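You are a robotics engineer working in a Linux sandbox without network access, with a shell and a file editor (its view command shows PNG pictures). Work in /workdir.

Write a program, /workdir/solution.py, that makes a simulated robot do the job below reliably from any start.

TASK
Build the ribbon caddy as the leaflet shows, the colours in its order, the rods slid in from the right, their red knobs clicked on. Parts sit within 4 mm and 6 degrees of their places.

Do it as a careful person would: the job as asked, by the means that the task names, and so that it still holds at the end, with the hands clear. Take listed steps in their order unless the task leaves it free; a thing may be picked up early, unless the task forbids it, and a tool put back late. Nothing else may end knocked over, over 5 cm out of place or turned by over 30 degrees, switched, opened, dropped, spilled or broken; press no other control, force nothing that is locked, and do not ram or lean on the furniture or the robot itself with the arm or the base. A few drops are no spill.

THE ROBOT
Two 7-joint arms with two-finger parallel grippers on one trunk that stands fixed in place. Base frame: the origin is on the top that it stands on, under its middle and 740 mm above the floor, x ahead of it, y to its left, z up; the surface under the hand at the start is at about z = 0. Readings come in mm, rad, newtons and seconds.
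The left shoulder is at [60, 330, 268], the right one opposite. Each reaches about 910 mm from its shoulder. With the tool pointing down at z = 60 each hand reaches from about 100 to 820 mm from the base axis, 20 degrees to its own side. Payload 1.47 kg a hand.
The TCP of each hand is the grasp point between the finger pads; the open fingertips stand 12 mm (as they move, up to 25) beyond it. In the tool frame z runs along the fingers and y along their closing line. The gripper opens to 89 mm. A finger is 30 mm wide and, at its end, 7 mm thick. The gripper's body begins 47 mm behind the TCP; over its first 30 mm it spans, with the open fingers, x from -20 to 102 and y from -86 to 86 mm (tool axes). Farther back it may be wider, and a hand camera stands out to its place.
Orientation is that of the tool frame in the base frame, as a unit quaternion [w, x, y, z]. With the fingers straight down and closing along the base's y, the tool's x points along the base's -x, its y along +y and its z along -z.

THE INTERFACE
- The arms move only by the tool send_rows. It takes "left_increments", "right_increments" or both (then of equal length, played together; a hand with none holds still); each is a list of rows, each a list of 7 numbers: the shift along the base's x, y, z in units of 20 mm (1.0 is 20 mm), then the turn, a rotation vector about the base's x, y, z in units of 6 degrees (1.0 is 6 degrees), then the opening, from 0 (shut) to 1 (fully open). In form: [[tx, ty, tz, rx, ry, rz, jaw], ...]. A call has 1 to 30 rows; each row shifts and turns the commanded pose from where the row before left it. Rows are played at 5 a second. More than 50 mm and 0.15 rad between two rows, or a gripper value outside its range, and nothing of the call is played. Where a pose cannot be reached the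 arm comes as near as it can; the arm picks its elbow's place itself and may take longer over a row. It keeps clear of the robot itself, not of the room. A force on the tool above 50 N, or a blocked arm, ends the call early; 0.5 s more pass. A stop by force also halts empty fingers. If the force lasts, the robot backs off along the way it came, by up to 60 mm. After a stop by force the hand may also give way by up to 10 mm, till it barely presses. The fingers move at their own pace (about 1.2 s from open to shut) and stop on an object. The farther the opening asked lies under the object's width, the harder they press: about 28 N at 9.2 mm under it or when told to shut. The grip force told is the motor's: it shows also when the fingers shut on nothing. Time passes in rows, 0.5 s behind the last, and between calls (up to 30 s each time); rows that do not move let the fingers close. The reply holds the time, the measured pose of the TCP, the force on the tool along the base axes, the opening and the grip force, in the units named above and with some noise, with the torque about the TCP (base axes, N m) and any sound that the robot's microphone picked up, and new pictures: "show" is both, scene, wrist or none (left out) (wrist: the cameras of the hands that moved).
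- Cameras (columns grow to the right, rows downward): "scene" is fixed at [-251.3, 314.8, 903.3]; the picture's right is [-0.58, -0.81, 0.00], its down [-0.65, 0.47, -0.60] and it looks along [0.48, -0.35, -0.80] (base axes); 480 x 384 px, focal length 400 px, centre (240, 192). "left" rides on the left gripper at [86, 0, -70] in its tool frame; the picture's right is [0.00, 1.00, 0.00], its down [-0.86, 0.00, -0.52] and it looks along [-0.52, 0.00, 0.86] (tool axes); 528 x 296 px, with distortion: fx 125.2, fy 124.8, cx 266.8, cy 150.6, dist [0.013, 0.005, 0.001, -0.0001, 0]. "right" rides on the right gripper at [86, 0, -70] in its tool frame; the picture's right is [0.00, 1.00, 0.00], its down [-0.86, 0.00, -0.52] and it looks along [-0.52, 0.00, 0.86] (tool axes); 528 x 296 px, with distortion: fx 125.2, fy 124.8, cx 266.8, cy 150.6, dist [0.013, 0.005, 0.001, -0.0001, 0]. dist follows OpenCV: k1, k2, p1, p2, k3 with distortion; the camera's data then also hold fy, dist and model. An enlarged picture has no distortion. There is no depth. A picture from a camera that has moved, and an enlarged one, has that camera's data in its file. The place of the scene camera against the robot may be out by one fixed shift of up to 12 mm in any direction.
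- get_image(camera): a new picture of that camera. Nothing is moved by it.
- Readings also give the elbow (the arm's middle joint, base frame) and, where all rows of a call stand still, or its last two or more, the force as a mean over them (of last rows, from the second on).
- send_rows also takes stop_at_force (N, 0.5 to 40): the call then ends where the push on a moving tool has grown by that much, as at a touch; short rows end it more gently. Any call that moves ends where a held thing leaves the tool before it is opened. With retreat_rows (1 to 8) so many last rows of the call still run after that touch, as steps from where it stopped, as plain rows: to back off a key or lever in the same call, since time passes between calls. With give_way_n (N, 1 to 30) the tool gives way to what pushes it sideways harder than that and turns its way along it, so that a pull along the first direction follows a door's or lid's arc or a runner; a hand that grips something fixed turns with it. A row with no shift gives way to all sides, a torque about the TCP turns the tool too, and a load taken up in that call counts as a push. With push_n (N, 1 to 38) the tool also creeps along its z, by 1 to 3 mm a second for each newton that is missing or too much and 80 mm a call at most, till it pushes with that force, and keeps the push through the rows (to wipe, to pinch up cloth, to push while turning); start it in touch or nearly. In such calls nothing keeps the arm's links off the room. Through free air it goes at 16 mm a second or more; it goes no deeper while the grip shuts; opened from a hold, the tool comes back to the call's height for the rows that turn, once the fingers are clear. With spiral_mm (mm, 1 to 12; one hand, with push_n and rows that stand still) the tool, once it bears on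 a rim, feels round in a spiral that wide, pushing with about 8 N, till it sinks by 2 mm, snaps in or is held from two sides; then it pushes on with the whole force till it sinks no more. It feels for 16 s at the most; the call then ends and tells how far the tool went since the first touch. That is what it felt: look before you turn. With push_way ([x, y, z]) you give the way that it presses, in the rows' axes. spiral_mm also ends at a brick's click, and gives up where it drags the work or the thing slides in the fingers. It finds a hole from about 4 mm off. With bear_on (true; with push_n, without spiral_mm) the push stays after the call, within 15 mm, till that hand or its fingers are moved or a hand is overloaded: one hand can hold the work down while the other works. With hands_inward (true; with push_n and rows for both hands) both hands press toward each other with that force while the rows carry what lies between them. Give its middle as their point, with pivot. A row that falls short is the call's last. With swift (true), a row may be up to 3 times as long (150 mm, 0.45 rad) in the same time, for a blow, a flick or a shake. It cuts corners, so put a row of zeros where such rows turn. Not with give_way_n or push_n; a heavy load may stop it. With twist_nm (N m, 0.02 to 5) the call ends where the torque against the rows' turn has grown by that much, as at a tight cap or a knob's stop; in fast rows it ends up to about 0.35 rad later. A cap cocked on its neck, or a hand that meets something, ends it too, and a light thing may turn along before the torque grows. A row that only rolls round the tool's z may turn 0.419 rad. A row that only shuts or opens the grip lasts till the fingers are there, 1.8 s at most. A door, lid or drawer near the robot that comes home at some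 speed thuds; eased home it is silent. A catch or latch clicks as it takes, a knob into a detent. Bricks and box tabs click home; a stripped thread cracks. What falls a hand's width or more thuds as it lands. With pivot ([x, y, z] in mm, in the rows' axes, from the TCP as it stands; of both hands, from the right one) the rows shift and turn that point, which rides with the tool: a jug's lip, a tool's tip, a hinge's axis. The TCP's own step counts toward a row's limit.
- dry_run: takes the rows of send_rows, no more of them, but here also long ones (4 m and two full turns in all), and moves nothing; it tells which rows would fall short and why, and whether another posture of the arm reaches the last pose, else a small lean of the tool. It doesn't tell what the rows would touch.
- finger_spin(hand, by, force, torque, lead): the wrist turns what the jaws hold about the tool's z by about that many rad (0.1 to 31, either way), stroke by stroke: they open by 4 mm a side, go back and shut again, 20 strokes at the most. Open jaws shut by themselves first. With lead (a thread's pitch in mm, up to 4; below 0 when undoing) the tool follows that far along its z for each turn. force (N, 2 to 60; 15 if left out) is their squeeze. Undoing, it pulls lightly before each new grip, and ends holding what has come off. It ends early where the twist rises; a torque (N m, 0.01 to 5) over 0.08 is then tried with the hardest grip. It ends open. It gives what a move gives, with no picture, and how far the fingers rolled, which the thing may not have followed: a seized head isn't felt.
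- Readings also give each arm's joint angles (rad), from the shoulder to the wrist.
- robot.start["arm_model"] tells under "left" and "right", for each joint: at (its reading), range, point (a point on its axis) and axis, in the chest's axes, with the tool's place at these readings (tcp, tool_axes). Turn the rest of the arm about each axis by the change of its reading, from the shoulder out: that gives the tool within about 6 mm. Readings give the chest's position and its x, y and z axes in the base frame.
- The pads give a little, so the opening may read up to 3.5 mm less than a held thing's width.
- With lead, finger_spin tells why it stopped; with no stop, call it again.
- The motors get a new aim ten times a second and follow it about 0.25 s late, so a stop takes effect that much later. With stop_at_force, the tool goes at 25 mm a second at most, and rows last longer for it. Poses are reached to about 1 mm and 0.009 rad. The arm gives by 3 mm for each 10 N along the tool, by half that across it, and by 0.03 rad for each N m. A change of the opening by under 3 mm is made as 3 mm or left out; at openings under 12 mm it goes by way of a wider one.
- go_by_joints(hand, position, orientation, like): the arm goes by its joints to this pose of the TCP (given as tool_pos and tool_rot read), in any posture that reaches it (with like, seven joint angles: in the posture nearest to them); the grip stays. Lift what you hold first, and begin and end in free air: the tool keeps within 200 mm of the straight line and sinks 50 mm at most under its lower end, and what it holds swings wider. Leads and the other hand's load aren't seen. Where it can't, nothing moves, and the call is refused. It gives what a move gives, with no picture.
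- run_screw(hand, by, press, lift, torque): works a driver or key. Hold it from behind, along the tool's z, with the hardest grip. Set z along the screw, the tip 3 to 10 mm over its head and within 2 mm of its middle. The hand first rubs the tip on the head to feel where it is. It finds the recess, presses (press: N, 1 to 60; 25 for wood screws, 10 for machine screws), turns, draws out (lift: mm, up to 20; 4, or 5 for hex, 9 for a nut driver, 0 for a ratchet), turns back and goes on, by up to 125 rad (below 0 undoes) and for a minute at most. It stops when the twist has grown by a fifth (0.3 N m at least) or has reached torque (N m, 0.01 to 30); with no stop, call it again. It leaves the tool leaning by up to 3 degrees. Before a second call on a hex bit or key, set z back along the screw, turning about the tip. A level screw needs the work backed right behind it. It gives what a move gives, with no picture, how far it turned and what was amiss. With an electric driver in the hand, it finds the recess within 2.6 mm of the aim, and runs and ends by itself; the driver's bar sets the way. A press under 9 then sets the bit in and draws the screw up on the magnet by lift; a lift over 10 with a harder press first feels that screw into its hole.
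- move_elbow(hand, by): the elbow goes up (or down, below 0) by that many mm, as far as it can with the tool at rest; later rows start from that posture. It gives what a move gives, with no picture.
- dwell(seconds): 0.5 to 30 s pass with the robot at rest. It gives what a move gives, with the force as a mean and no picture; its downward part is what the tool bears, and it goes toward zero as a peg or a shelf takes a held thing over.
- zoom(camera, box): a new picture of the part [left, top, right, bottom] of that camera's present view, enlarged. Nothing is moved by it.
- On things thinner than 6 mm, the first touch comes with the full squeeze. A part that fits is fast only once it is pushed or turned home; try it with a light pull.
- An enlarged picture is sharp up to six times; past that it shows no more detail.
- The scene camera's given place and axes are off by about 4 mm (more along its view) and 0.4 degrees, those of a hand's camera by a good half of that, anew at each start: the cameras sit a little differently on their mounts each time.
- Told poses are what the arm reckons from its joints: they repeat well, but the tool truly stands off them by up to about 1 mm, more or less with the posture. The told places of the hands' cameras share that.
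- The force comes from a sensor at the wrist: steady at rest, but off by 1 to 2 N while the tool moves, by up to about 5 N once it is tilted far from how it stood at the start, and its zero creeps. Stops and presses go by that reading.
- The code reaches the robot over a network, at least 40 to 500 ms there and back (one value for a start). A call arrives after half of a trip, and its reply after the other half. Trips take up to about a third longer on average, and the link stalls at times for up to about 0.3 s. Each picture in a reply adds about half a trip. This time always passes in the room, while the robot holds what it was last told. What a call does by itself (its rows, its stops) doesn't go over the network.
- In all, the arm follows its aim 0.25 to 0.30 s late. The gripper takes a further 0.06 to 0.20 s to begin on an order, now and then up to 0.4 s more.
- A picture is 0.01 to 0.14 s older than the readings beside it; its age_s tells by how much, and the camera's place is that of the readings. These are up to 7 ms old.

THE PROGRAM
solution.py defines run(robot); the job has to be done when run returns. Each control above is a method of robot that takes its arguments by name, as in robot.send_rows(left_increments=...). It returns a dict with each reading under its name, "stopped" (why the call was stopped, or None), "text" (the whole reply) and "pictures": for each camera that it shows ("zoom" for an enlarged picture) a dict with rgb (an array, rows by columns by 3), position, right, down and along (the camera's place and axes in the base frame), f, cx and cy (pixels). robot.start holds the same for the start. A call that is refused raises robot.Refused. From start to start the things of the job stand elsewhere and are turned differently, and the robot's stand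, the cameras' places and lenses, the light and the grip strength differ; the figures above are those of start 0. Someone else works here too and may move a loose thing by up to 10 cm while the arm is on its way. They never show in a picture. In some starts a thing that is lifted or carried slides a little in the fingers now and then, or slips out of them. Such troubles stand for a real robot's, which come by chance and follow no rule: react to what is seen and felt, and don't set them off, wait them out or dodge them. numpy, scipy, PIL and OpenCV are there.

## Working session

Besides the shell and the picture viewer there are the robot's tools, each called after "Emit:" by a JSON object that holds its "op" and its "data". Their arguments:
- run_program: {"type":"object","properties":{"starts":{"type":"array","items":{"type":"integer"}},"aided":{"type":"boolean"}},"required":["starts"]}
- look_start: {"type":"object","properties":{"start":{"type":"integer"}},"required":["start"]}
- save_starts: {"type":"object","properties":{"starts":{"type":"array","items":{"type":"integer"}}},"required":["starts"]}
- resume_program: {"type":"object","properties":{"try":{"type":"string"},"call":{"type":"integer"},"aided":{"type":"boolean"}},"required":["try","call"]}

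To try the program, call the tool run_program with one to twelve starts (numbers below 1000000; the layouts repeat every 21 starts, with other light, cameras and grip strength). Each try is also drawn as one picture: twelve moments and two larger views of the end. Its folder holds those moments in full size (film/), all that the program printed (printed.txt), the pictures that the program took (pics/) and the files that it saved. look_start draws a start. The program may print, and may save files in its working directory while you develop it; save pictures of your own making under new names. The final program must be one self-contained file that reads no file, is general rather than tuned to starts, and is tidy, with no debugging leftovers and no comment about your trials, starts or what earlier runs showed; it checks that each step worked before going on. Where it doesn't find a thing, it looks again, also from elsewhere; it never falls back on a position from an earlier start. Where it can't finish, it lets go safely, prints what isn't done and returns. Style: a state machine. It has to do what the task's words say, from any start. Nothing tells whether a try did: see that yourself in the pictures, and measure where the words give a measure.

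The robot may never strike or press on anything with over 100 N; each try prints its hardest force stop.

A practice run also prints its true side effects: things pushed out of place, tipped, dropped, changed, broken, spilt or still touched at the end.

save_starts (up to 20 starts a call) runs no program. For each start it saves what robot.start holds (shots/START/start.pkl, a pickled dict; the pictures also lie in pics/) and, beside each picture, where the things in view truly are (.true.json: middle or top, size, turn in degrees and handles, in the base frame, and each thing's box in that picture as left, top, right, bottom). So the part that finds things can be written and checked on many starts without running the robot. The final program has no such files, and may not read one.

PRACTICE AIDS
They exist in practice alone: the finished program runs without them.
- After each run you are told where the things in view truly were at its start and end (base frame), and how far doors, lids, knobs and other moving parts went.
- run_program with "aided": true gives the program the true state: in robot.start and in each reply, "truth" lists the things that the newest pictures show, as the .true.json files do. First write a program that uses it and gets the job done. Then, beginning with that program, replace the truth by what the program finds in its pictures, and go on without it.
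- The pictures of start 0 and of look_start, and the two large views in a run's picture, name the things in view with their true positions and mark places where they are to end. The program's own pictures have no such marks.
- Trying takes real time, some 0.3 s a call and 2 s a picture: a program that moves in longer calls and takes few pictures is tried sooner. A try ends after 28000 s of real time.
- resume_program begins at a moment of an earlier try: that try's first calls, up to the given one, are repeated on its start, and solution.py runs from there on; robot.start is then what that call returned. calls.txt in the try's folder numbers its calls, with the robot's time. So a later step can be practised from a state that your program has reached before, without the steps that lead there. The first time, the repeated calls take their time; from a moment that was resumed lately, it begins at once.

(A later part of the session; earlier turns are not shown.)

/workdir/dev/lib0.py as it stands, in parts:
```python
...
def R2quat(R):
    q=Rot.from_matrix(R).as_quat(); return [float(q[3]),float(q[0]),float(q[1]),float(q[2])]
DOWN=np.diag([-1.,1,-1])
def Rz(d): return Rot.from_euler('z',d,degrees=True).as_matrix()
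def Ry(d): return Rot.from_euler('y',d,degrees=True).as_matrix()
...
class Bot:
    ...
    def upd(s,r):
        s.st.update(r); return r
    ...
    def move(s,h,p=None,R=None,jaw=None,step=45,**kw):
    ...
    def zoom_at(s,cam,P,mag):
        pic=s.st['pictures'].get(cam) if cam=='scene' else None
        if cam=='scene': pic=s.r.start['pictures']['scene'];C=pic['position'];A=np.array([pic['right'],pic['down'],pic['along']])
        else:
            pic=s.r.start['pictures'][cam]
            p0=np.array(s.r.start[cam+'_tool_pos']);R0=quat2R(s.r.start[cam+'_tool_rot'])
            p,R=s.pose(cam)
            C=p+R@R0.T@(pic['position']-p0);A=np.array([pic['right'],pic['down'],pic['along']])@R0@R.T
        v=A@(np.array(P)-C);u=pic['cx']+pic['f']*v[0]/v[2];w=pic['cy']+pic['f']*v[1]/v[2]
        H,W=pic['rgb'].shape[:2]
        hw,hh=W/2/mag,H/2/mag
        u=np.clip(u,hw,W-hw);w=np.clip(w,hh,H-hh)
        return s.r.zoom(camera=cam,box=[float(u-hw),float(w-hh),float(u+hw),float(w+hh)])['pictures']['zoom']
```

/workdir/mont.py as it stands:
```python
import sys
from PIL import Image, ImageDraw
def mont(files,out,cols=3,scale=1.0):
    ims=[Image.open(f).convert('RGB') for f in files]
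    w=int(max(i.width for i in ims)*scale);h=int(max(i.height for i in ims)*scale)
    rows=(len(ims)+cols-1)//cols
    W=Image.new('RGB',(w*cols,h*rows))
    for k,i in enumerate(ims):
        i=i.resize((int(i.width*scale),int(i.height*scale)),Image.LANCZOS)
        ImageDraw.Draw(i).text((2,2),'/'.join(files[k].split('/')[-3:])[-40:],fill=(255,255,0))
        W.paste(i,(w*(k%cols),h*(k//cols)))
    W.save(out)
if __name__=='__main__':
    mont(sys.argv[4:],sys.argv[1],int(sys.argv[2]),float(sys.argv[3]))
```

View /tmp/a.png

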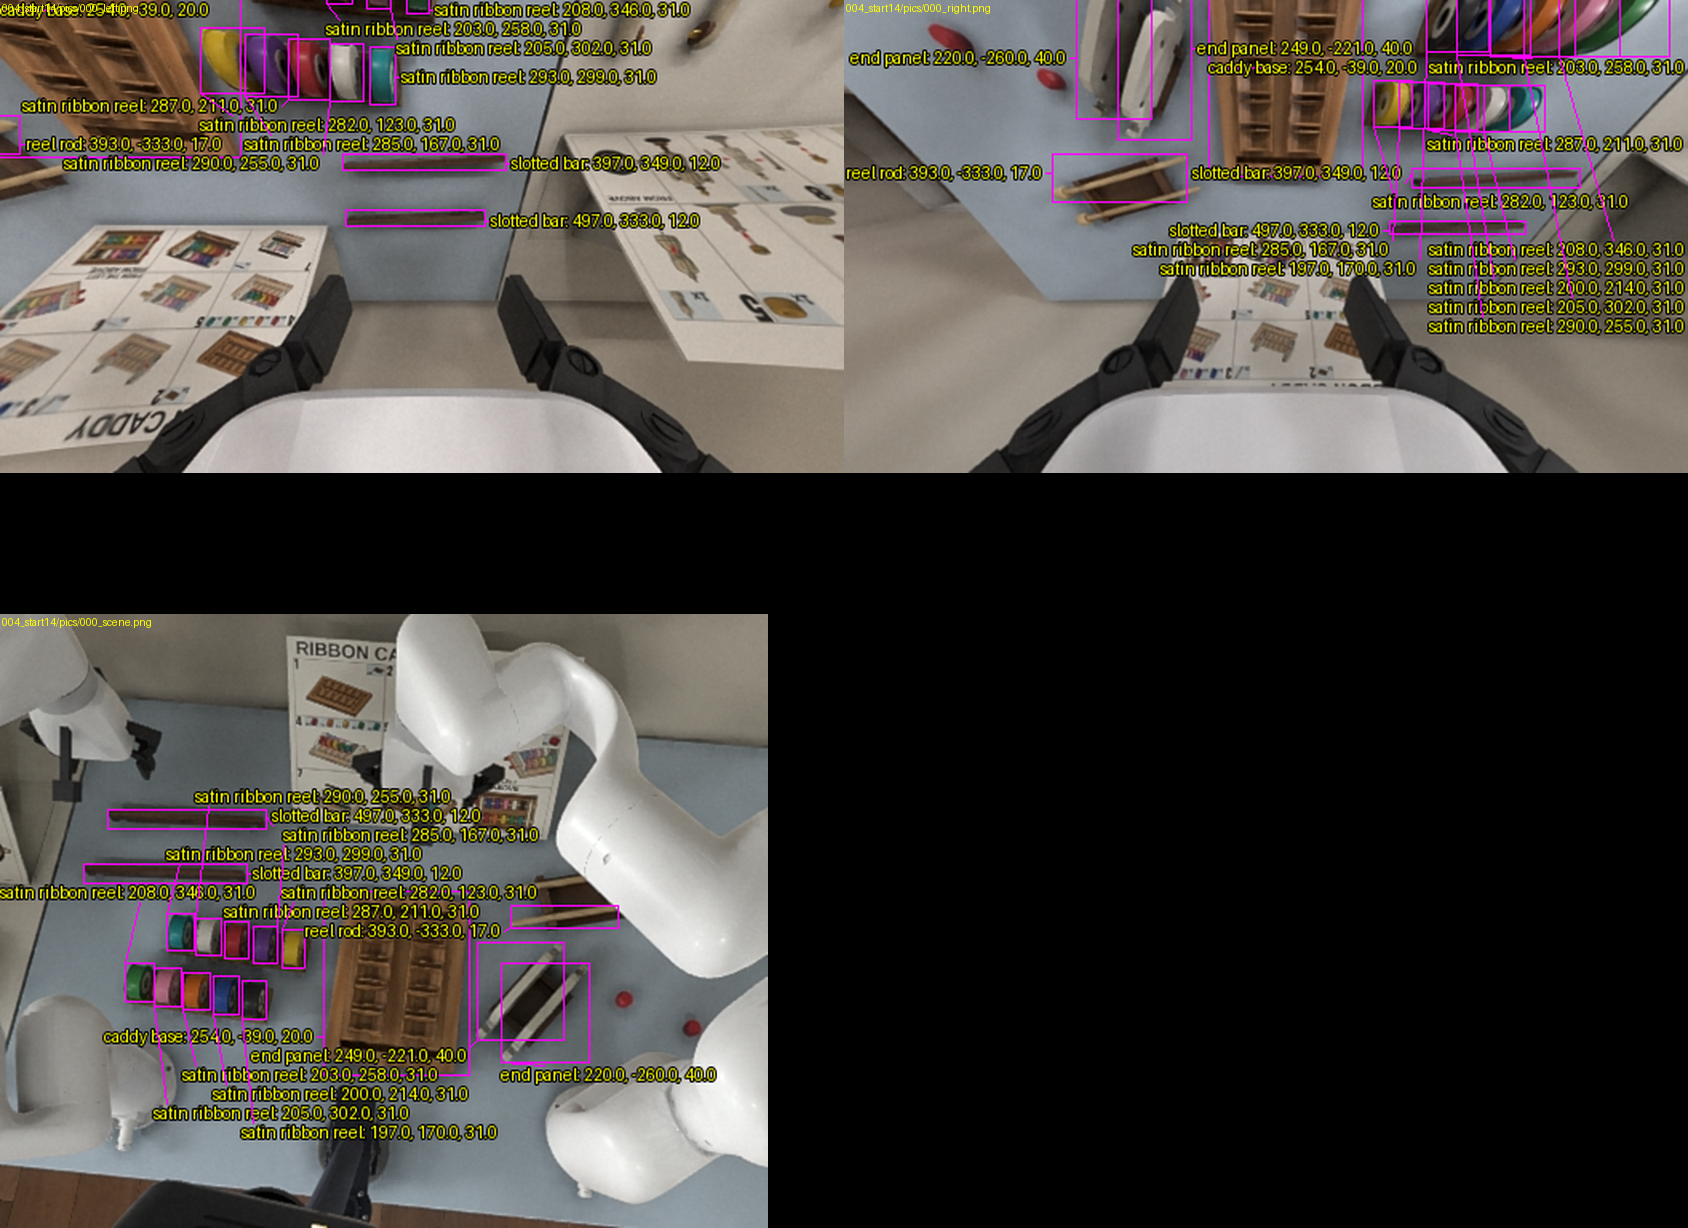

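```bash
cd /workdir; cat dev/lib0.py > solution.py; cat >> solution.py <<'E'
def run(robot):
    b=Bot(robot); out={}
    def shot(name,h,P,m): out[name]=b.zoom_at(h,P,m)
    def cam_to(h,C,R): b.move(h,np.array(C)-R@np.array([86,0,-70.]),R); b.upd(robot.dwell(seconds=0.5))
    b.move('left',[300,400,300])
    B=np.array([295,-137,0.]);RB=Rz(93)
    cam_to('right',[295,-137,260],DOWN)
    shot('base_top','right',B+[0,0,20],2)
    cam_to('right',B+RB@[-105,0,170],DOWN)
    shot('groove','right',B+RB@[-105,0,20],1.7)
    shot('groove2','right',B+RB@[-105,-60,20],5)
    cam_to('right',B+RB@[-76,-36,150],DOWN)
    shot('cradle','right',B+RB@[-76,-36,20],3)
    cam_to('right',B+RB@[-76,110,140],DOWN)
    shot('cradle_front','right',B+RB@[-76,36,20],3)
    cam_to('right',[295,-137,260],DOWN)
    cam_to('right',[254,-388,240],Rz(-25)@DOWN)
    shot('pan_top','right',[254,-388,60],1.5)
    cam_to('right',[450,-370,240],Rz(-90)@DOWN)
    shot('rod_top','right',[450,-370,17],1.4)
    shot('rod_tip','right',[440,-270,17],5)
    shot('rod_head','right',[440,-480,17],6)
    cam_to('right',[300,-260,250],Rz(-115)@DOWN)
    cam_to('right',[345,-195,160],Rz(-115)@Ry(-30)@DOWN)
    shot('pan_side','right',[264,-367,40],3.5)
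    shot('pan_side2','right',[200,-337,40],6)
    shot('rod_side','right',[426,-370,20],4)
    cam_to('right',[300,-260,300],Rz(-90)@DOWN)
    cam_to('right',[330,-420,230],Rz(-90)@DOWN)
    shot('knob','right',[330,-490,10],2)
    cam_to('right',[330,-450,330],Rz(-90)@DOWN)
    cam_to('left',[274,155,220],Rz(34)@DOWN)
    shot('reel_top','left',[274,155,40],2.5)
    cam_to('left',[170,307,150],Rz(-56)@Ry(-20)@DOWN)
    shot('reel_side','left',[225,227,31],3.5)
    cam_to('left',[250,166,260],DOWN)
    cam_to('left',[270,150,160],Rz(11)@Ry(-20)@DOWN)
    shot('bar_side','left',[410,166,12],2.5)
    shot('bar_side2','left',[390,266,12],6)
    cam_to('left',[290,130,260],Rz(-87)@DOWN)
    cam_to('left',[285,90,150],Rz(-87)@Ry(-25)@DOWN)
    shot('base_end','left',[290,-60,20],3)
    pickle.dump(out,open('out.pkl','wb'))
    print(list(out))
E
```

```text
(no output)
```

Emit:
{"op": "run_program", "data": {"starts": [13], "aided": true}}

```text
start 13: the program ran to its end; ended at 79 s after 55 calls; force stops 0; side effects: none; picture: runs/005_start13/film.png
truly, at the start (base frame, mm): caddy base middle [295.0, -137.0, 20.0], turned 93.0 degrees; end panel middle [264.0, -367.0, 40.0], turned -25.0 degrees; slotted bar middle [410.0, 166.0, 12.0], turned -79.0 degrees; end panel middle [243.0, -410.0, 40.0], turned -25.0 degrees; slotted bar middle [486.0, 139.0, 12.0], turned -94.0 degrees; satin ribbon reel middle [274.0, 155.0, 31.0], turned -146.0 degrees; satin ribbon reel middle [125.0, 139.0, 31.0], turned -174.0 degrees; satin ribbon reel middle [324.0, 82.0, 31.0], turned -146.0 degrees; satin ribbon reel middle [116.0, 226.0, 31.0], turned -174.0 degrees; satin ribbon reel middle [225.0, 227.0, 31.0], turned -146.0 degrees; satin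 ribbon reel middle [129.0, 95.0, 31.0], turned -174.0 degrees; satin ribbon reel middle [299.0, 118.0, 31.0], turned -146.0 degrees; satin ribbon reel middle [120.0, 182.0, 31.0], turned -174.0 degrees; satin ribbon reel middle [250.0, 191.0, 31.0], turned -146.0 degrees; satin ribbon reel middle [134.0, 51.0, 31.0], turned -174.0 degrees; reel rod middle [426.0, -370.0, 17.0], turned 180.0 degrees
truly, at the end (base frame, mm): caddy base middle [295.0, -137.0, 20.0], turned 93.0 degrees; end panel middle [264.0, -367.0, 40.0], turned -25.0 degrees; slotted bar middle [410.0, 166.0, 12.0], turned -79.0 degrees; end panel middle [243.0, -410.0, 40.0], turned -25.0 degrees; slotted bar middle [486.0, 139.0, 12.0], turned -94.0 degrees; satin ribbon reel middle [274.0, 155.0, 31.0], turned -146.0 degrees; satin ribbon reel middle [125.0, 139.0, 31.0], turned -174.0 degrees; satin ribbon reel middle [324.0, 82.0, 31.0], turned -146.0 degrees; satin ribbon reel middle [116.0, 226.0, 31.0], turned -174.0 degrees; satin ribbon reel middle [225.0, 227.0, 31.0], turned -146.0 degrees; satin ribbon reel middle [129.0, 95.0, 31.0], turned -174.0 degrees; satin ribbon reel middle [299.0, 118.0, 31.0], turned -146.0 degrees; satin ribbon reel middle [120.0, 182.0, 31.0], turned -174.0 degrees; satin ribbon reel middle [250.0, 191.0, 31.0], turned -146.0 degrees; satin ribbon reel middle [134.0, 51.0, 31.0], turned -174.0 degrees; reel rod middle [426.0, -370.0, 17.0], turned 180.0 degrees
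STOP stopped in row 11 (left hand): the arm was blocked; the commanded pose is now the measured one
['base_top', 'groove', 'groove2', 'cradle', 'cradle_front', 'pan_top', 'rod_top', 'rod_tip', 'rod_head', 'pan_side', 'pan_side2', 'rod_side', 'knob', 'reel_top', 'reel_side', 'bar_side', 'bar_side2', 'base_end']
```

```bash
cd /workdir; d=$(ls -d runs/* | tail -1); ls $d; python3 mont.py /tmp/a.png 3 1.25 $(ls $d/pics/*zoom*.png)
```

```text
calls.txt
film
film.png
out.pkl
pics
printed.txt
solution.py
```

View /tmp/a.png

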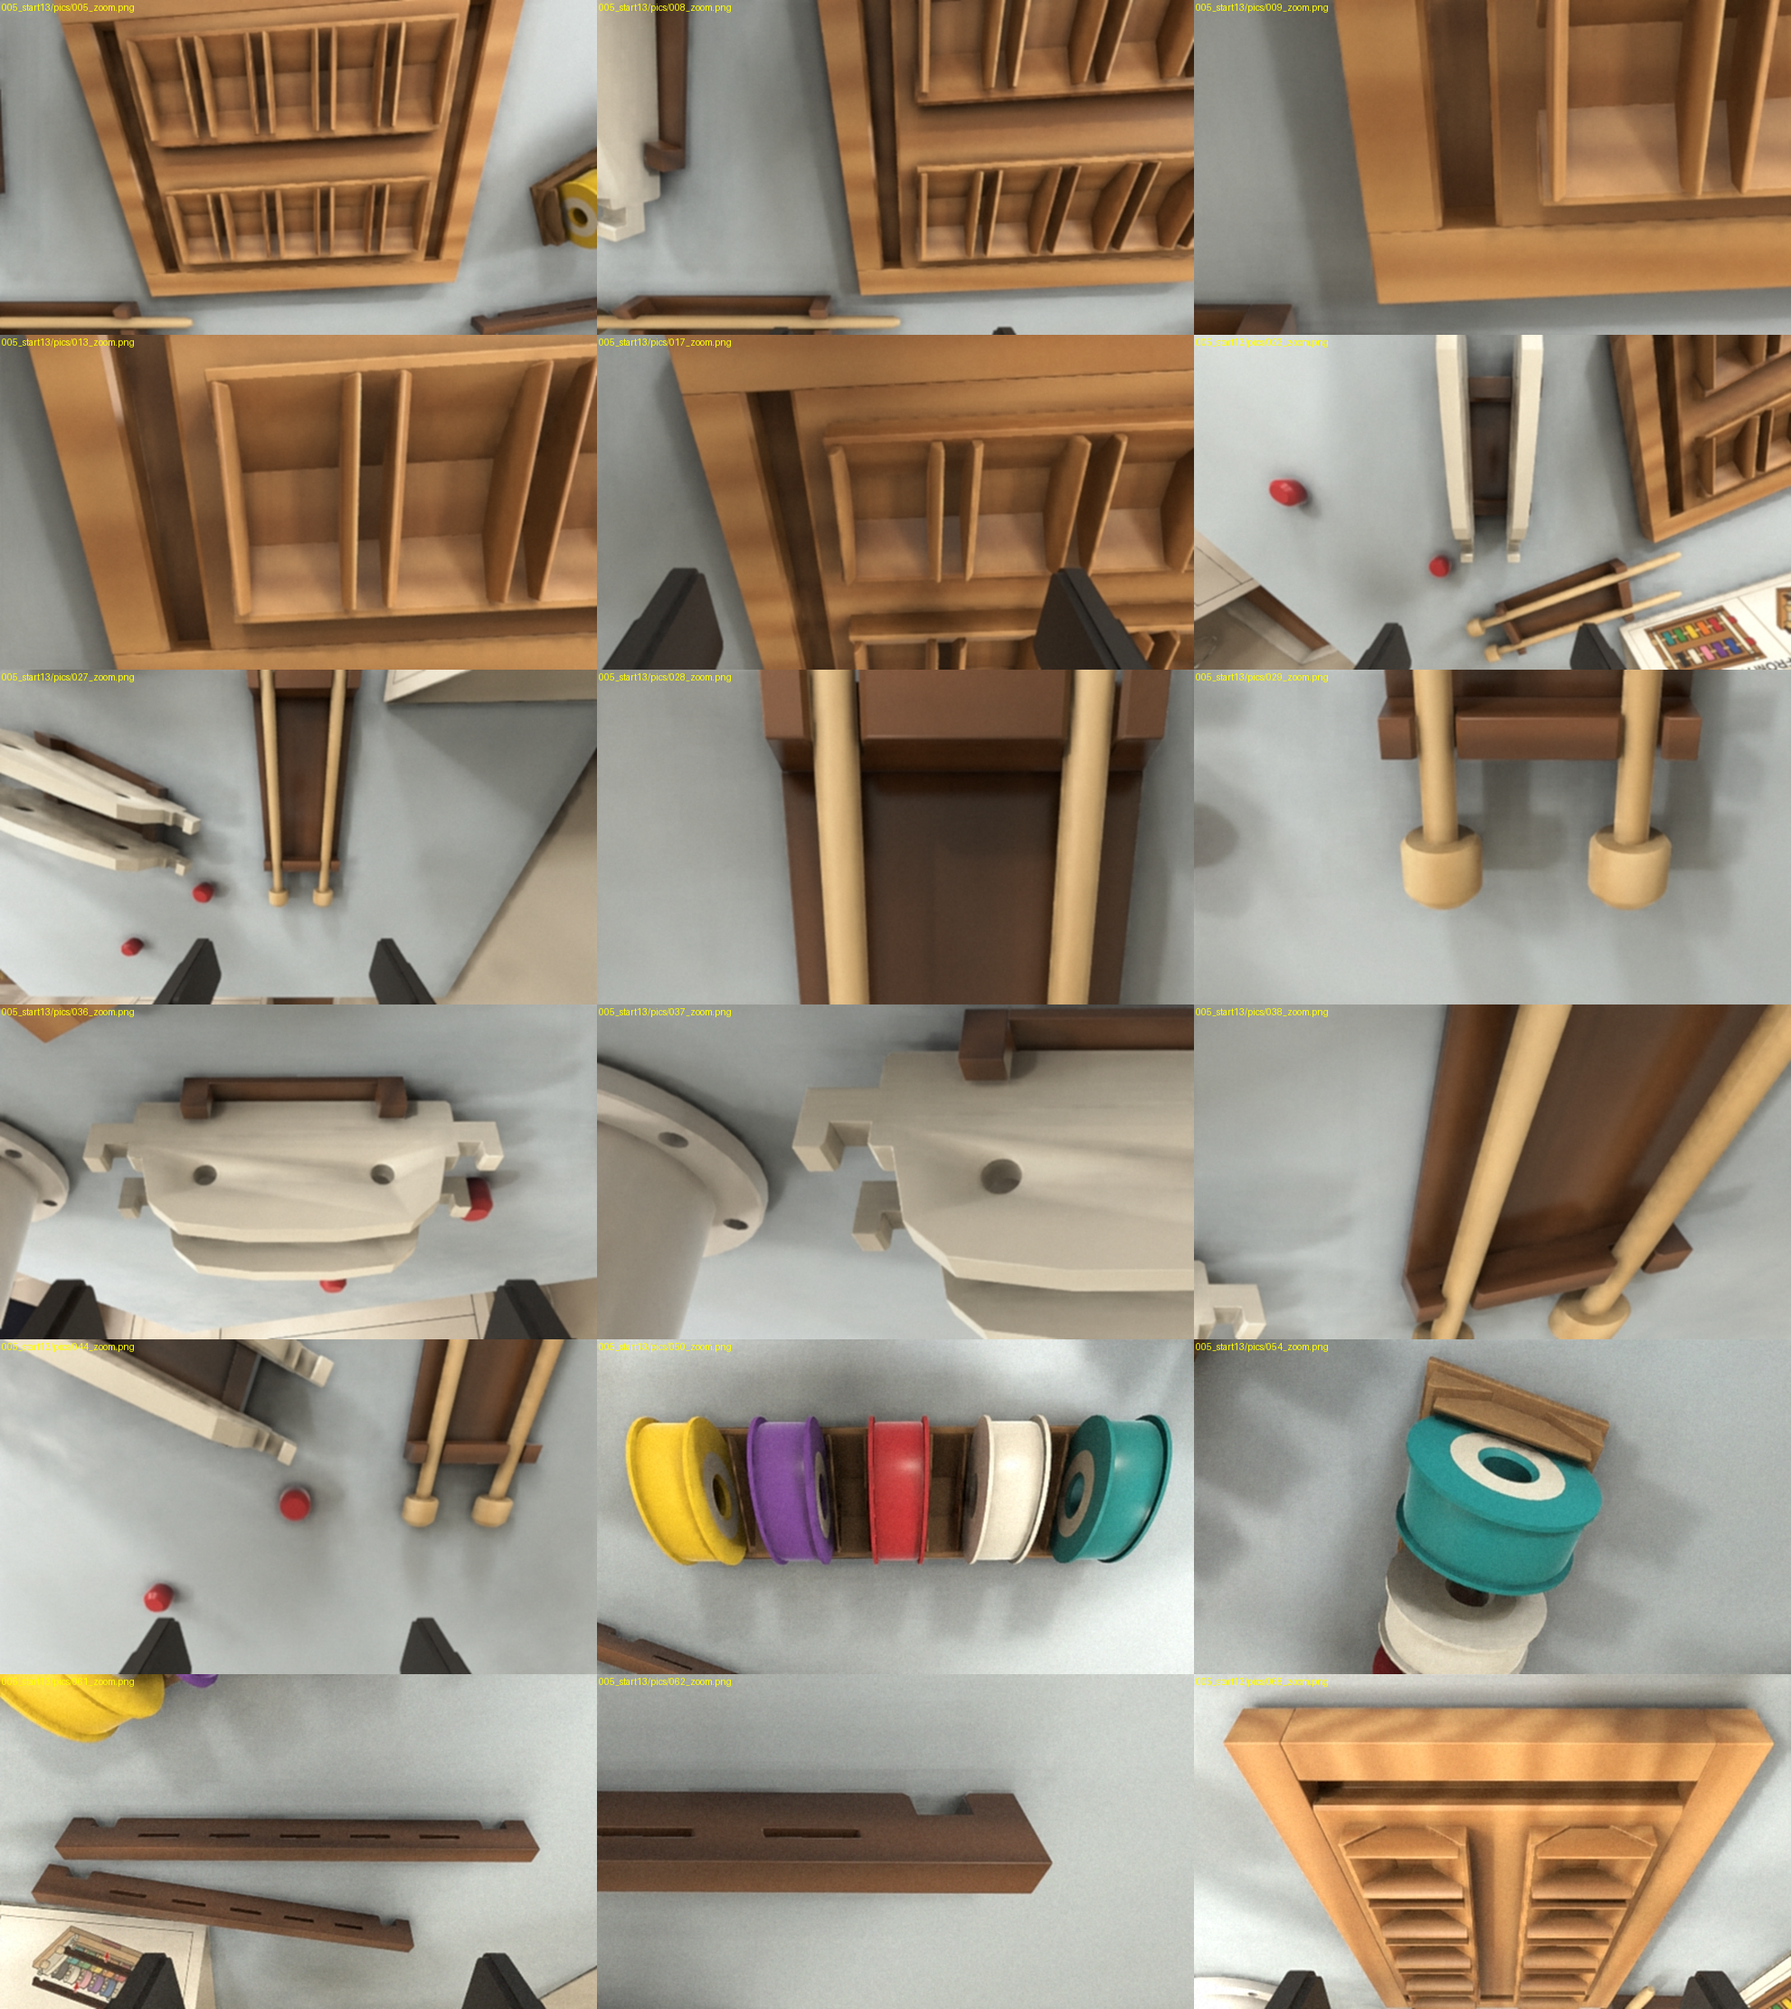

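```bash
cd /workdir; cat > dev/meas.py <<'E'
import numpy as np, cv2, pickle, sys
sys.path.insert(0,'/workdir/dev')
from lib0 import *
def rect(pic,O,U,V,ur,vr,s=5,grid=10,label=''):
    us=np.arange(ur[0],ur[1],1/s);vs=np.arange(vr[1],vr[0],-1/s)
    P=np.array(O,float)+us[None,:,None]*np.array(U,float)+vs[:,None,None]*np.array(V,float)-pic['position']
    z=P@pic['along'];x=pic['cx']+pic['f']*(P@pic['right'])/z-0.5;y=pic['cy']+pic['f']*(P@pic['down'])/z-0.5
    im=cv2.remap(np.ascontiguousarray(pic['rgb'][...,::-1]),x.astype('f4'),y.astype('f4'),cv2.INTER_CUBIC)
    for u in range(int(np.ceil(ur[0]/grid))*grid,int(ur[1]),grid):
        c=int(round((u-ur[0])*s)); im[::4,c]=(255,0,0); cv2.putText(im,str(u),(c+1,10),0,0.33,(0,0,255))
    for v in range(int(np.ceil(vr[0]/grid+1e-6))*grid,int(vr[1]),grid):
        c=int(round((vr[1]-v)*s)); im[c,::4]=(255,0,0); cv2.putText(im,str(v),(0,c-1),0,0.33,(0,0,255))
    cv2.putText(im,label,(30,25),0,0.5,(0,255,0))
    return im
def pack(ims,out,W=1900):
    x=y=h=0;pos=[]
    for i in ims:
        if x+i.shape[1]>W: x=0;y+=h;h=0
        pos.append((x,y));x+=i.shape[1]+4;h=max(h,i.shape[0]+4)
    A=np.zeros((y+h,max(p[0]+i.shape[1] for p,i in zip(pos,ims)),3),np.uint8)
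    for (x,y),i in zip(pos,ims): A[y:y+i.shape[0],x:x+i.shape[1]]=i
    cv2.imwrite(out,A)
E
cat > /tmp/t.py <<'E'
import sys; sys.path.insert(0,'dev')
from meas import *
o=pickle.load(open('runs/005_start13/out.pkl','rb'))
B=np.array([295,-137,0.]);R=Rz(93);Z=np.array([0,0,1.])
ims=[rect(o['base_top'],B+20*Z,R[:,0],R[:,1],(-140,140),(-100,100),3.5,label='z20'),
rect(o['base_end'],B+133*R[:,0],R[:,1],Z,(-100,100),(-5,30),4,label='end'),
rect(o['base_end'],B+86*R[:,0],R[:,1],Z,(-80,80),(10,50),5,label='x86'),
rect(o['pan_side'],np.array([264,-367,6])+6*Rz(-25)[:,1],Rz(-25)[:,0],Z,(-100,100),(-10,75),5),
rect(o['cradle'],B+20*Z,R[:,0],R[:,1],(-140,-40),(-80,0),6,label='z20'),
rect(o['cradle'],B+36*Z,R[:,0],R[:,1],(-110,-20),(-80,0),6,label='z36'),
rect(o['bar_side2'],np.array([410,166,0])-5*Rz(-79)[:,1],Rz(-79)[:,0],Z,(-135,-50),(-5,30),7),
]
pack(ims,'/tmp/a.png')
E
python3 /tmp/t.py; cat runs/005_start13/calls.txt | tail -22
```

```text
34 47.9 s send_rows
35 49.3 s dwell
36 49.6 s zoom
37 51.5 s send_rows
38 52.9 s dwell
39 55.0 s send_rows
40 56.3 s dwell
41 56.7 s zoom
42 60.0 s send_rows
43 61.4 s dwell
44 61.7 s zoom
45 64.0 s send_rows
46 65.4 s dwell
47 66.9 s send_rows
48 68.2 s dwell
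49 68.6 s zoom
50 69.2 s zoom
51 73.7 s send_rows
52 75.0 s dwell
53 76.7 s send_rows
54 78.1 s dwell
55 78.5 s zoom
```

View /tmp/a.png

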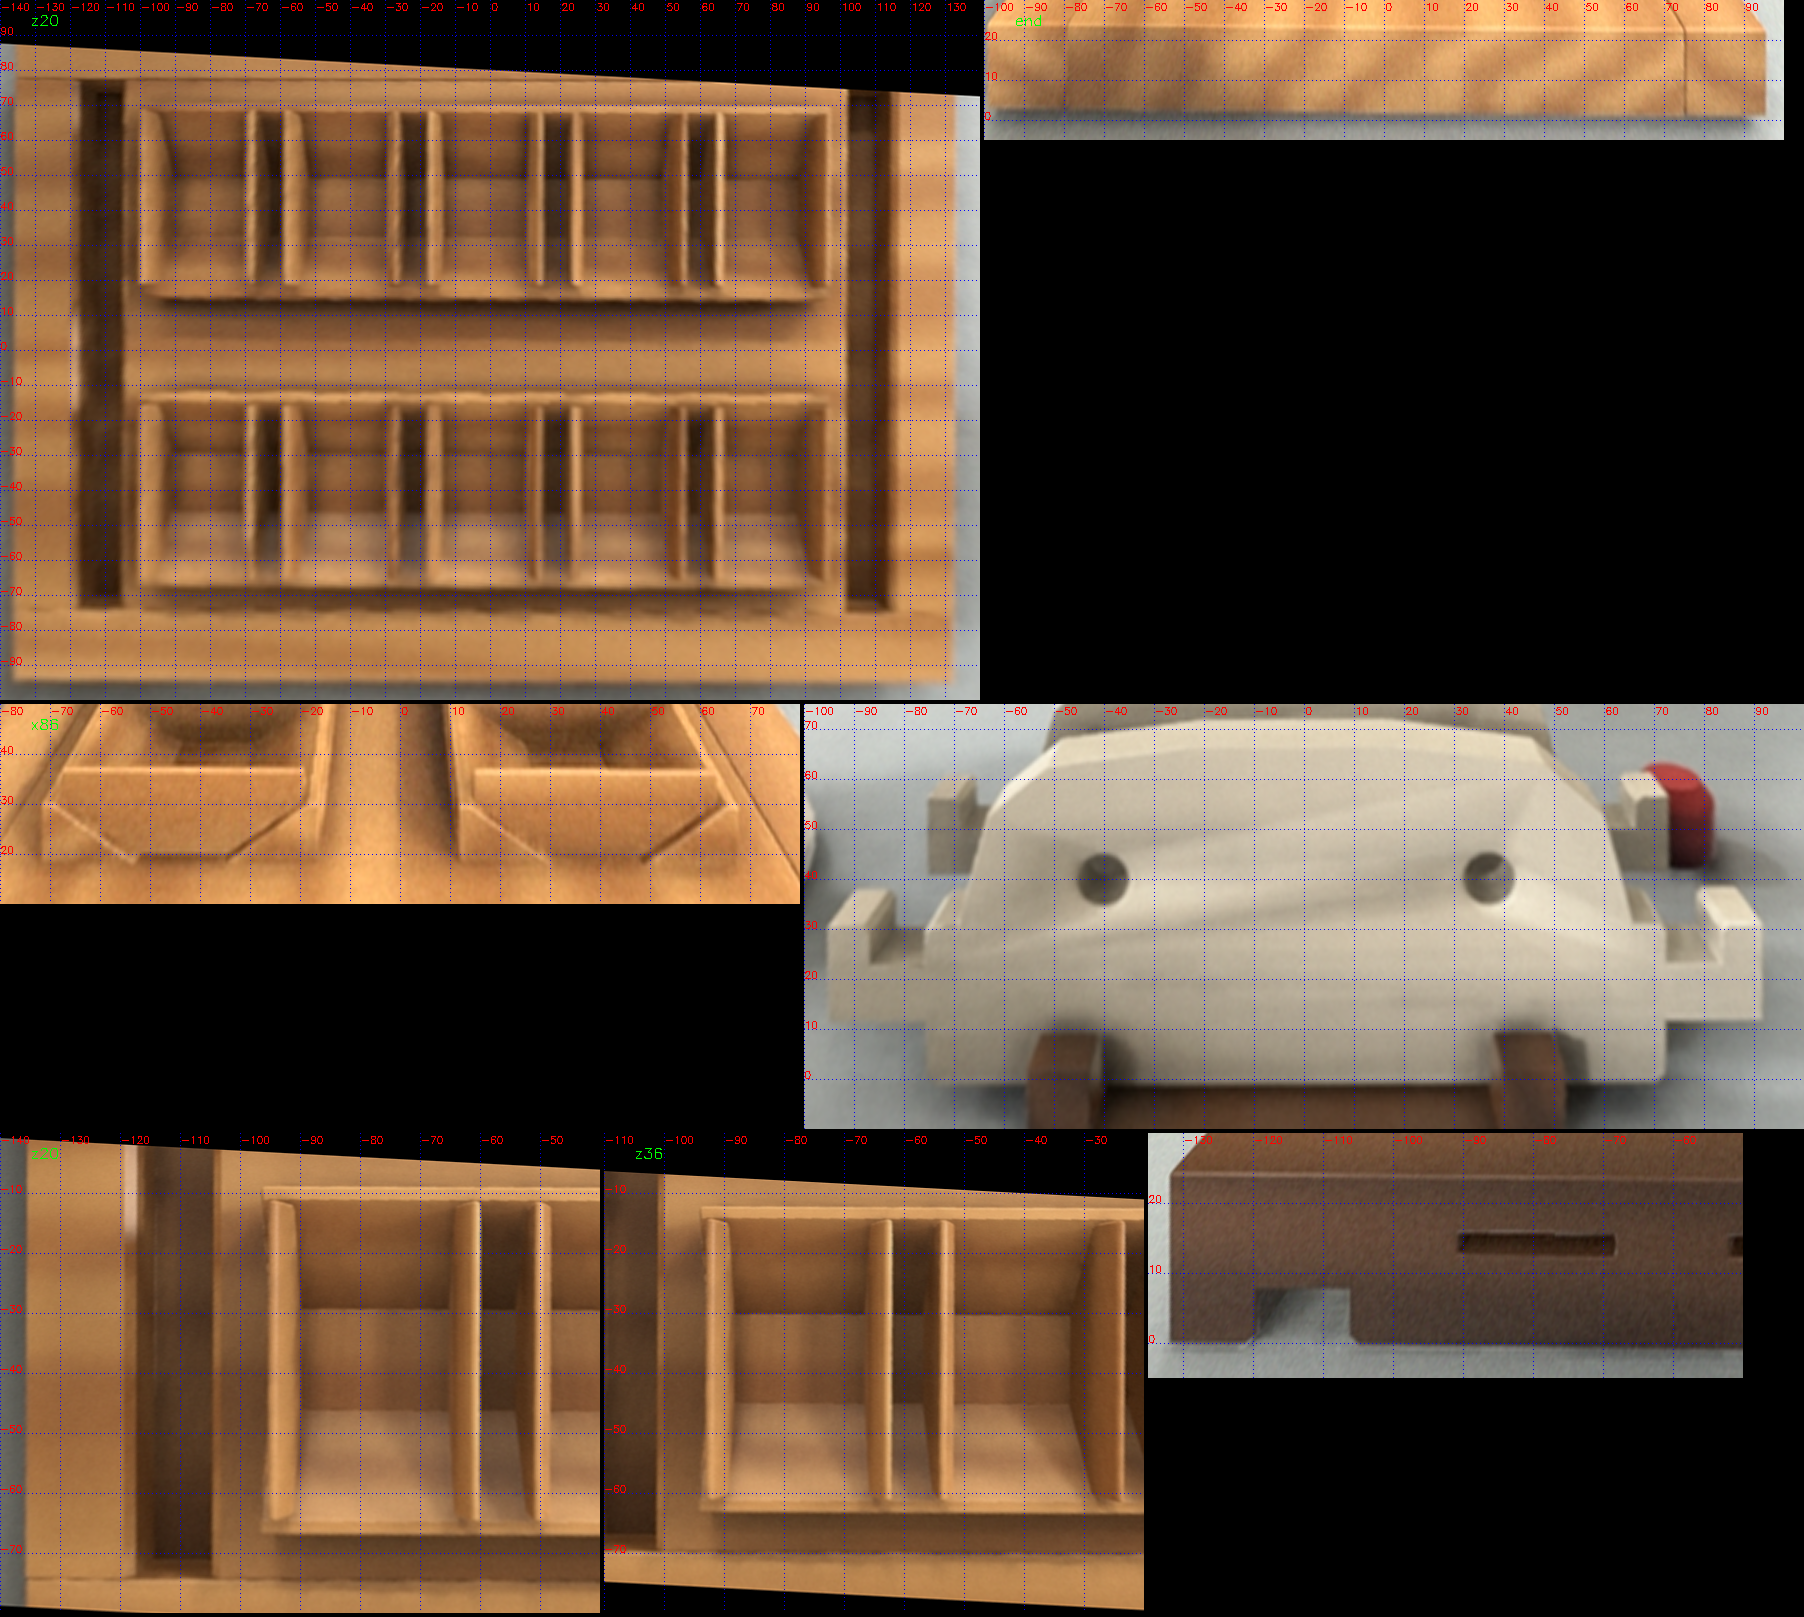

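```bash
cd /workdir
cat > dev/kin0.py <<'E'
class Kin:
    def __init__(s,model,chest):
        s.at=np.array(model['at']);s.lim=np.array(model['range']);s.pt=np.array(model['point'])+chest
        s.ax=np.array(model['axis']);s.ax/=np.linalg.norm(s.ax,axis=1)[:,None]
        s.tcp=np.array(model['tcp'])+chest;s.R=Rot.from_matrix(np.array(model['tool_axes']).T).as_matrix()
    def fk(s,q):
        R=np.eye(3);t=np.zeros(3);P=[];A=[]
        Rs=Rot.from_rotvec(s.ax*(np.array(q)-s.at)[:,None]).as_matrix()
        for i in range(7):
            P.append(R@s.pt[i]+t);A.append(R@s.ax[i])
            t=t+R@(s.pt[i]-Rs[i]@s.pt[i]);R=R@Rs[i]
        return R@s.tcp+t,R@s.R,np.array(P),np.array(A)
    def ik(s,p,R):
        d=np.array(p)-s.pt[0];az=np.arctan2(d[1],d[0]);sg=s.ax[0,2]
        q=np.array([az*sg,0,0,1.2,0,1.2,0.]);_,R0,_,A=s.fk(q)
        q[6]=np.arctan2(np.cross(R0[:,1],R[:,1])@A[6],R0[:,1]@R[:,1])
        for _ in range(60):
            t,Rr,P,A=s.fk(q);e=np.r_[(p-t)/300,Rot.from_matrix(R@Rr.T).as_rotvec()]
            if np.abs(e).max()<1e-4: return q
            J=np.c_[np.cross(A,t-P)/300,A].T;J[:,2]=0
            dq=J.T@np.linalg.solve(J@J.T+1e-4*np.eye(6),e);q=q+dq*min(1,0.4/np.abs(dq).max())
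        return None
E
cat dev/lib0.py dev/kin0.py > solution.py; cat >> solution.py <<'E'
def run(robot):
    np.set_printoptions(precision=2,suppress=True,linewidth=200)
    b=Bot(robot); out={}
    K={h:Kin(robot.start['arm_model'][h],np.array([0,0,268.])) for h in('left','right')}
    for h in K: print(h,*K[h].fk(np.zeros(7)),sep='\n')
    def shot(name,h,P,m): out[name]=b.zoom_at(h,P,m); out[name]['st']={k:v for k,v in b.st.items() if k!='pictures'}
    def go(h,p,R):
        q=K[h].ik(np.array(p,float),R);t=b.st['time_s']
        r=b.upd(robot.go_by_joints(hand=h,position=[float(x) for x in p],orientation=R2quat(R),like=[float(x) for x in q]))
        print('go',h,p,q,r[h+'_joint angles'],r[h+'_tool_pos'],r['stopped'],r['time_s']-t)
    def cam_go(h,C,R): go(h,np.array(C)-R@np.array([86,0,-70.]),R)
    cam_go('left',[330,300,330],Rz(-90)@Ry(-58.9)@DOWN)
    go('right',[330,-150,300],Rz(180)@DOWN)
    shot('side','left',[360,-150,400],4)
    shot('side_z','left',[360,-150,340],6)
    shot('arm1','left',[200,-250,350],1.5)
    go('right',[330,-150,300],Rz(90)@DOWN)
    shot('front','left',[330,-150,400],4)
    cam_go('left',[330,130,300],Rz(-90)@Ry(-58.9)@DOWN)
    for j in (1,0.66,0.33,0):
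        b.move('right',jaw=j); b.upd(robot.dwell(seconds=1)); print(b.st['right_width'],b.st['right_tool_pos'])
        shot('front%d'%(j*100),'left',[330,-150,330],5)
        shot('own%d'%(j*100),'right',[330,-150,300],2)
    for p,y in (([400,-300,200],180),([300,100,200],200),([300,-600,200],140),([330,-150,300],90)):
        r=b.move('right',p,Rz(y)@DOWN) if p[1]<0 else None
        if r: print(r['right_joint angles'],K['right'].ik(np.array(p,float),Rz(y)@DOWN),r['right_tool_pos'])
    print(robot.dry_run(right_increments=[[-1,-1,-1,0,0,0,0]]*10))
    pickle.dump(out,open('out.pkl','wb'))
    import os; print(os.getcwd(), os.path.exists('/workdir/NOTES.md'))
E
```

```text
(no output)
```

Emit:
{"op": "run_program", "data": {"starts": [13], "aided": true}}

```text
start 13: the program ran to its end; ended at 45 s after 28 calls; force stops 0; side effects: none; picture: runs/006_start13/film.png
truly, at the start (base frame, mm): caddy base middle [295.0, -137.0, 20.0], turned 93.0 degrees; end panel middle [264.0, -367.0, 40.0], turned -25.0 degrees; slotted bar middle [410.0, 166.0, 12.0], turned -79.0 degrees; end panel middle [243.0, -410.0, 40.0], turned -25.0 degrees; slotted bar middle [486.0, 139.0, 12.0], turned -94.0 degrees; satin ribbon reel middle [274.0, 155.0, 31.0], turned -146.0 degrees; satin ribbon reel middle [125.0, 139.0, 31.0], turned -174.0 degrees; satin ribbon reel middle [324.0, 82.0, 31.0], turned -146.0 degrees; satin ribbon reel middle [116.0, 226.0, 31.0], turned -174.0 degrees; satin ribbon reel middle [225.0, 227.0, 31.0], turned -146.0 degrees; satin ribbon reel middle [129.0, 95.0, 31.0], turned -174.0 degrees; satin ribbon reel middle [299.0, 118.0, 31.0], turned -146.0 degrees; satin ribbon reel middle [120.0, 182.0, 31.0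], turned -174.0 degrees; satin ribbon reel middle [250.0, 191.0, 31.0], turned -146.0 degrees; satin ribbon reel middle [134.0, 51.0, 31.0], turned -174.0 degrees; reel rod middle [426.0, -370.0, 17.0], turned 180.0 degrees
truly, at the end (base frame, mm): caddy base middle [295.0, -137.0, 20.0], turned 93.0 degrees; end panel middle [264.0, -367.0, 40.0], turned -25.0 degrees; slotted bar middle [410.0, 166.0, 12.0], turned -79.0 degrees; end panel middle [243.0, -410.0, 40.0], turned -25.0 degrees; slotted bar middle [486.0, 139.0, 12.0], turned -94.0 degrees; satin ribbon reel middle [274.0, 155.0, 31.0], turned -146.0 degrees; satin ribbon reel middle [125.0, 139.0, 31.0], turned -174.0 degrees; satin ribbon reel middle [324.0, 82.0, 31.0], turned -146.0 degrees; satin ribbon reel middle [116.0, 226.0, 31.0], turned -174.0 degrees; satin ribbon reel middle [225.0, 227.0, 31.0], turned -146.0 degrees; satin ribbon reel middle [129.0, 95.0, 31.0], turned -174.0 degrees; satin ribbon reel middle [299.0, 118.0, 31.0], turned -146.0 degrees; satin ribbon reel middle [120.0, 182.0, 31.0], turned -174.0 degrees; satin ribbon reel middle [250.0, 191.0, 31.0], turned -146.0 degrees; satin ribbon reel middle [134.0, 51.0, 31.0], turned -174.0 degrees; reel rod middle [426.0, -370.0, 17.0], turned 180.0 degrees
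ight hand would fall short': "row 8, 9, 10 (row 8: the arm would meet the robot's body; short by 15.0 mm and 0.0 rad; no clear posture reaches the last pose from here)", 'truth': [{'name': 'caddy base', 'centre': [295.0, -137.0, 20.0], 'size': [266.0, 190.0, 40.0], 'yaw': 93.0, 'tilt': 0, 'foot_top_z': [0.0, 40.0]}, {'name': 'end panel', 'centre': [264.0, -367.0, 40.0], 'size': [188.0, 12.0, 68.0], 'yaw': -25.0, 'tilt': 0, 'foot_top_z': [6.0, 74.0]}, {'name': 'slotted bar', 'centre': [410.0, 166.0, 12.0], 'size': [256.0, 10.0, 24.0], 'yaw': -79.0, 'tilt': 0, 'foot_top_z': [0.0, 24.0]}, {'name': 'end panel', 'centre': [243.0, -410.0, 40.0], 'size': [188.0, 12.0, 68.0], 'yaw': -25.0, 'tilt': 0, 'foot_top_z': [6.0, 74.0]}, {'name': 'slotted bar', 'centre': [486.0, 139.0, 12.0], 'size': [256.0, 10.0, 24.0], 'yaw': -94.0, 'tilt': 0, 'foot_top_z': [0.0, 24.0]}, {'name': 'satin ribbon reel', 'centre': [274.0, 155.0, 31.0], 'size': [54.0, 54.0, 22.0], 'yaw': -146.0, 'tilt': 90, 'foot_top_z': [4.0, 58.0]}, {'name': 'satin ribbon reel', 'centre': [125.0, 139.0, 31.0], 'size': [54.0, 54.0, 22.0], 'yaw': -174.0, 'tilt': 90, 'foot_top_z': [4.0, 58.0]}, {'name': 'satin ribbon reel', 'centre': [324.0, 82.0, 31.0], 'size': [54.0, 54.0, 22.0], 'yaw': -146.0, 'tilt': 90, 'foot_top_z': [4.0, 58.0]}, {'name': 'satin ribbon reel', 'centre': [116.0, 226.0, 31.0], 'size': [54.0, 54.0, 22.0], 'yaw': -174.0, 'tilt': 90, 'foot_top_z': [4.0, 58.0]}, {'name': 'satin ribbon reel', 'centre': [225.0, 227.0, 31.0], 'size': [54.0, 54.0, 22.0], 'yaw': -146.0, 'tilt': 90, 'foot_top_z': [4.0, 58.0]}, {'name': 'satin ribbon reel', 'centre': [129.0, 95.0, 31.0], 'size': [54.0, 54.0, 22.0], 'yaw': -174.0, 'tilt': 90, 'foot_top_z': [4.0, 58.0]}, {'name': 'satin ribbon reel', 'centre': [299.0, 118.0, 31.0], 'size':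 [54.0, 54.0, 22.0], 'yaw': -146.0, 'tilt': 90, 'foot_top_z': [4.0, 58.0]}, {'name': 'satin ribbon reel', 'centre': [120.0, 182.0, 31.0], 'size': [54.0, 54.0, 22.0], 'yaw': -174.0, 'tilt': 90, 'foot_top_z': [4.0, 58.0]}, {'name': 'satin ribbon reel', 'centre': [250.0, 191.0, 31.0], 'size': [54.0, 54.0, 22.0], 'yaw': -146.0, 'tilt': 90, 'foot_top_z': [4.0, 58.0]}, {'name': 'satin ribbon reel', 'centre': [134.0, 51.0, 31.0], 'size': [54.0, 54.0, 22.0], 'yaw': -174.0, 'tilt': 90, 'foot_top_z': [4.0, 58.0]}, {'name': 'reel rod', 'centre': [426.0, -370.0, 17.0], 'size': [24.0, 24.0, 265.0], 'yaw': 180.0, 'tilt': 90, 'foot_top_z': [4.0, 30.0]}], 'pictures': {}}
/workdir/runs/006_start13 True
```

```bash
cd /workdir; d=$(ls -d runs/* | tail -1); head -48 $d/printed.txt; cat > /tmp/t.py <<E
import sys; sys.path.insert(0,'dev')
from meas import *
o=pickle.load(open('$d/out.pkl','rb'))
X=np.array([1.,0,0]);Z=np.array([0,0,1.])
T=lambda k:np.array(o[k]['st']['right_tool_pos'])
ims=[rect(o['side'],T('side'),X,Z,(-90,130),(-30,230),2.5,20),rect(o['front'],T('front'),X,Z,(-110,110),(-30,230),2.5,20),rect(o['arm1'],[0,-250,0],X,Z,(-100,450),(0,750),0.9,50)]
for j in (100,66,33,0): ims.append(rect(o['front%d'%j],T('front%d'%j),X,Z,(-20,95),(-35,95),4))
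for j in (100,33,0): ims.append(o['own%d'%j]['rgb'][...,::-1])
pack(ims,'/tmp/a.png')
E
python3 /tmp/t.py
```

```text
left
[ -41.13  330.09 1150.37]
[[-1.  0. -0.]
 [-0. -1.  0.]
 [-0.  0.  1.]]
[[  60.    330.    268.  ]
 [  60.    330.    268.  ]
 [  60.    329.96  561.01]
 [ 112.48  330.    561.07]
 [  34.94  330.04  903.57]
 [  34.94  330.04  903.57]
 [ -41.09  330.05 1000.57]]
[[ 0.  0. -1.]
 [-0.  1.  0.]
 [-0. -0. -1.]
 [ 0.  1. -0.]
 [ 0. -0. -1.]
 [ 0.  1. -0.]
 [ 0. -0. -1.]]
right
[ -41.1  -329.99 1150.4 ]
[[-1. -0. -0.]
 [ 0. -1.  0.]
 [-0.  0.  1.]]
[[  60.   -330.    268.  ]
 [  60.   -330.    268.  ]
 [  60.04 -330.06  561.08]
 [ 112.46 -330.07  561.01]
 [  34.94 -330.03  903.59]
 [  34.94 -330.03  903.59]
 [ -41.06 -330.02 1000.6 ]]
[[ 0.  0.  1.]
 [ 0.  1.  0.]
 [ 0.  0.  1.]
 [-0.  1. -0.]
 [ 0.  0.  1.]
 [ 0.  1. -0.]
 [-0.  0.  1.]]
go left [330.   195.64 367.48] [-0.3  -0.67  0.    2.5   0.97  1.69  1.2 ] [-0.286, -0.674, -0.014, 2.498, 0.96, 1.682, 1.204] [330.1, 196.3, 367.9] None 5.0
go right [330, -150, 300] [ 0.59 -0.53  0.    2.32  0.    1.35  0.59] [0.588, -0.527, 0.0, 2.323, -0.002, 1.346, 0.586] [330.4, -149.7, 299.7] None 4.4
go right [330, -150, 300] [ 0.59 -0.53  0.    2.32  0.    1.35  2.16] [0.592, -0.529, -0.002, 2.327, -0.003, 1.344, 2.164] [330.0, -149.8, 299.5] None 4.6
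go left [330.    25.64 337.48] [ 0.47 -0.62  0.    2.59  1.17  0.98  1.43] [0.456, -0.618, 0.009, 2.592, 1.178, 0.986, 1.417] [330.0, 25.6, 337.3] None 2.5
88.8 [330.0, -149.8, 299.5]
58.8 [330.0, -149.8, 299.5]
28.8 [330.0, -149.8, 299.5]
0.0 [330.0, -149.8, 299.4]
[0.77, -0.511, -0.623, 2.515, -0.332, 1.075, 0.368] [ 0.09 -0.41  0.    2.52  0.    1.03  0.09] [399.5, -300.4, 200.3]
[0.283, -0.639, -0.995, 2.419, -0.569, 1.18, 0.337] [-0.84 -0.33  0.    2.46  0.    1.01 -0.15] [300.5, -600.4, 200.5]
```

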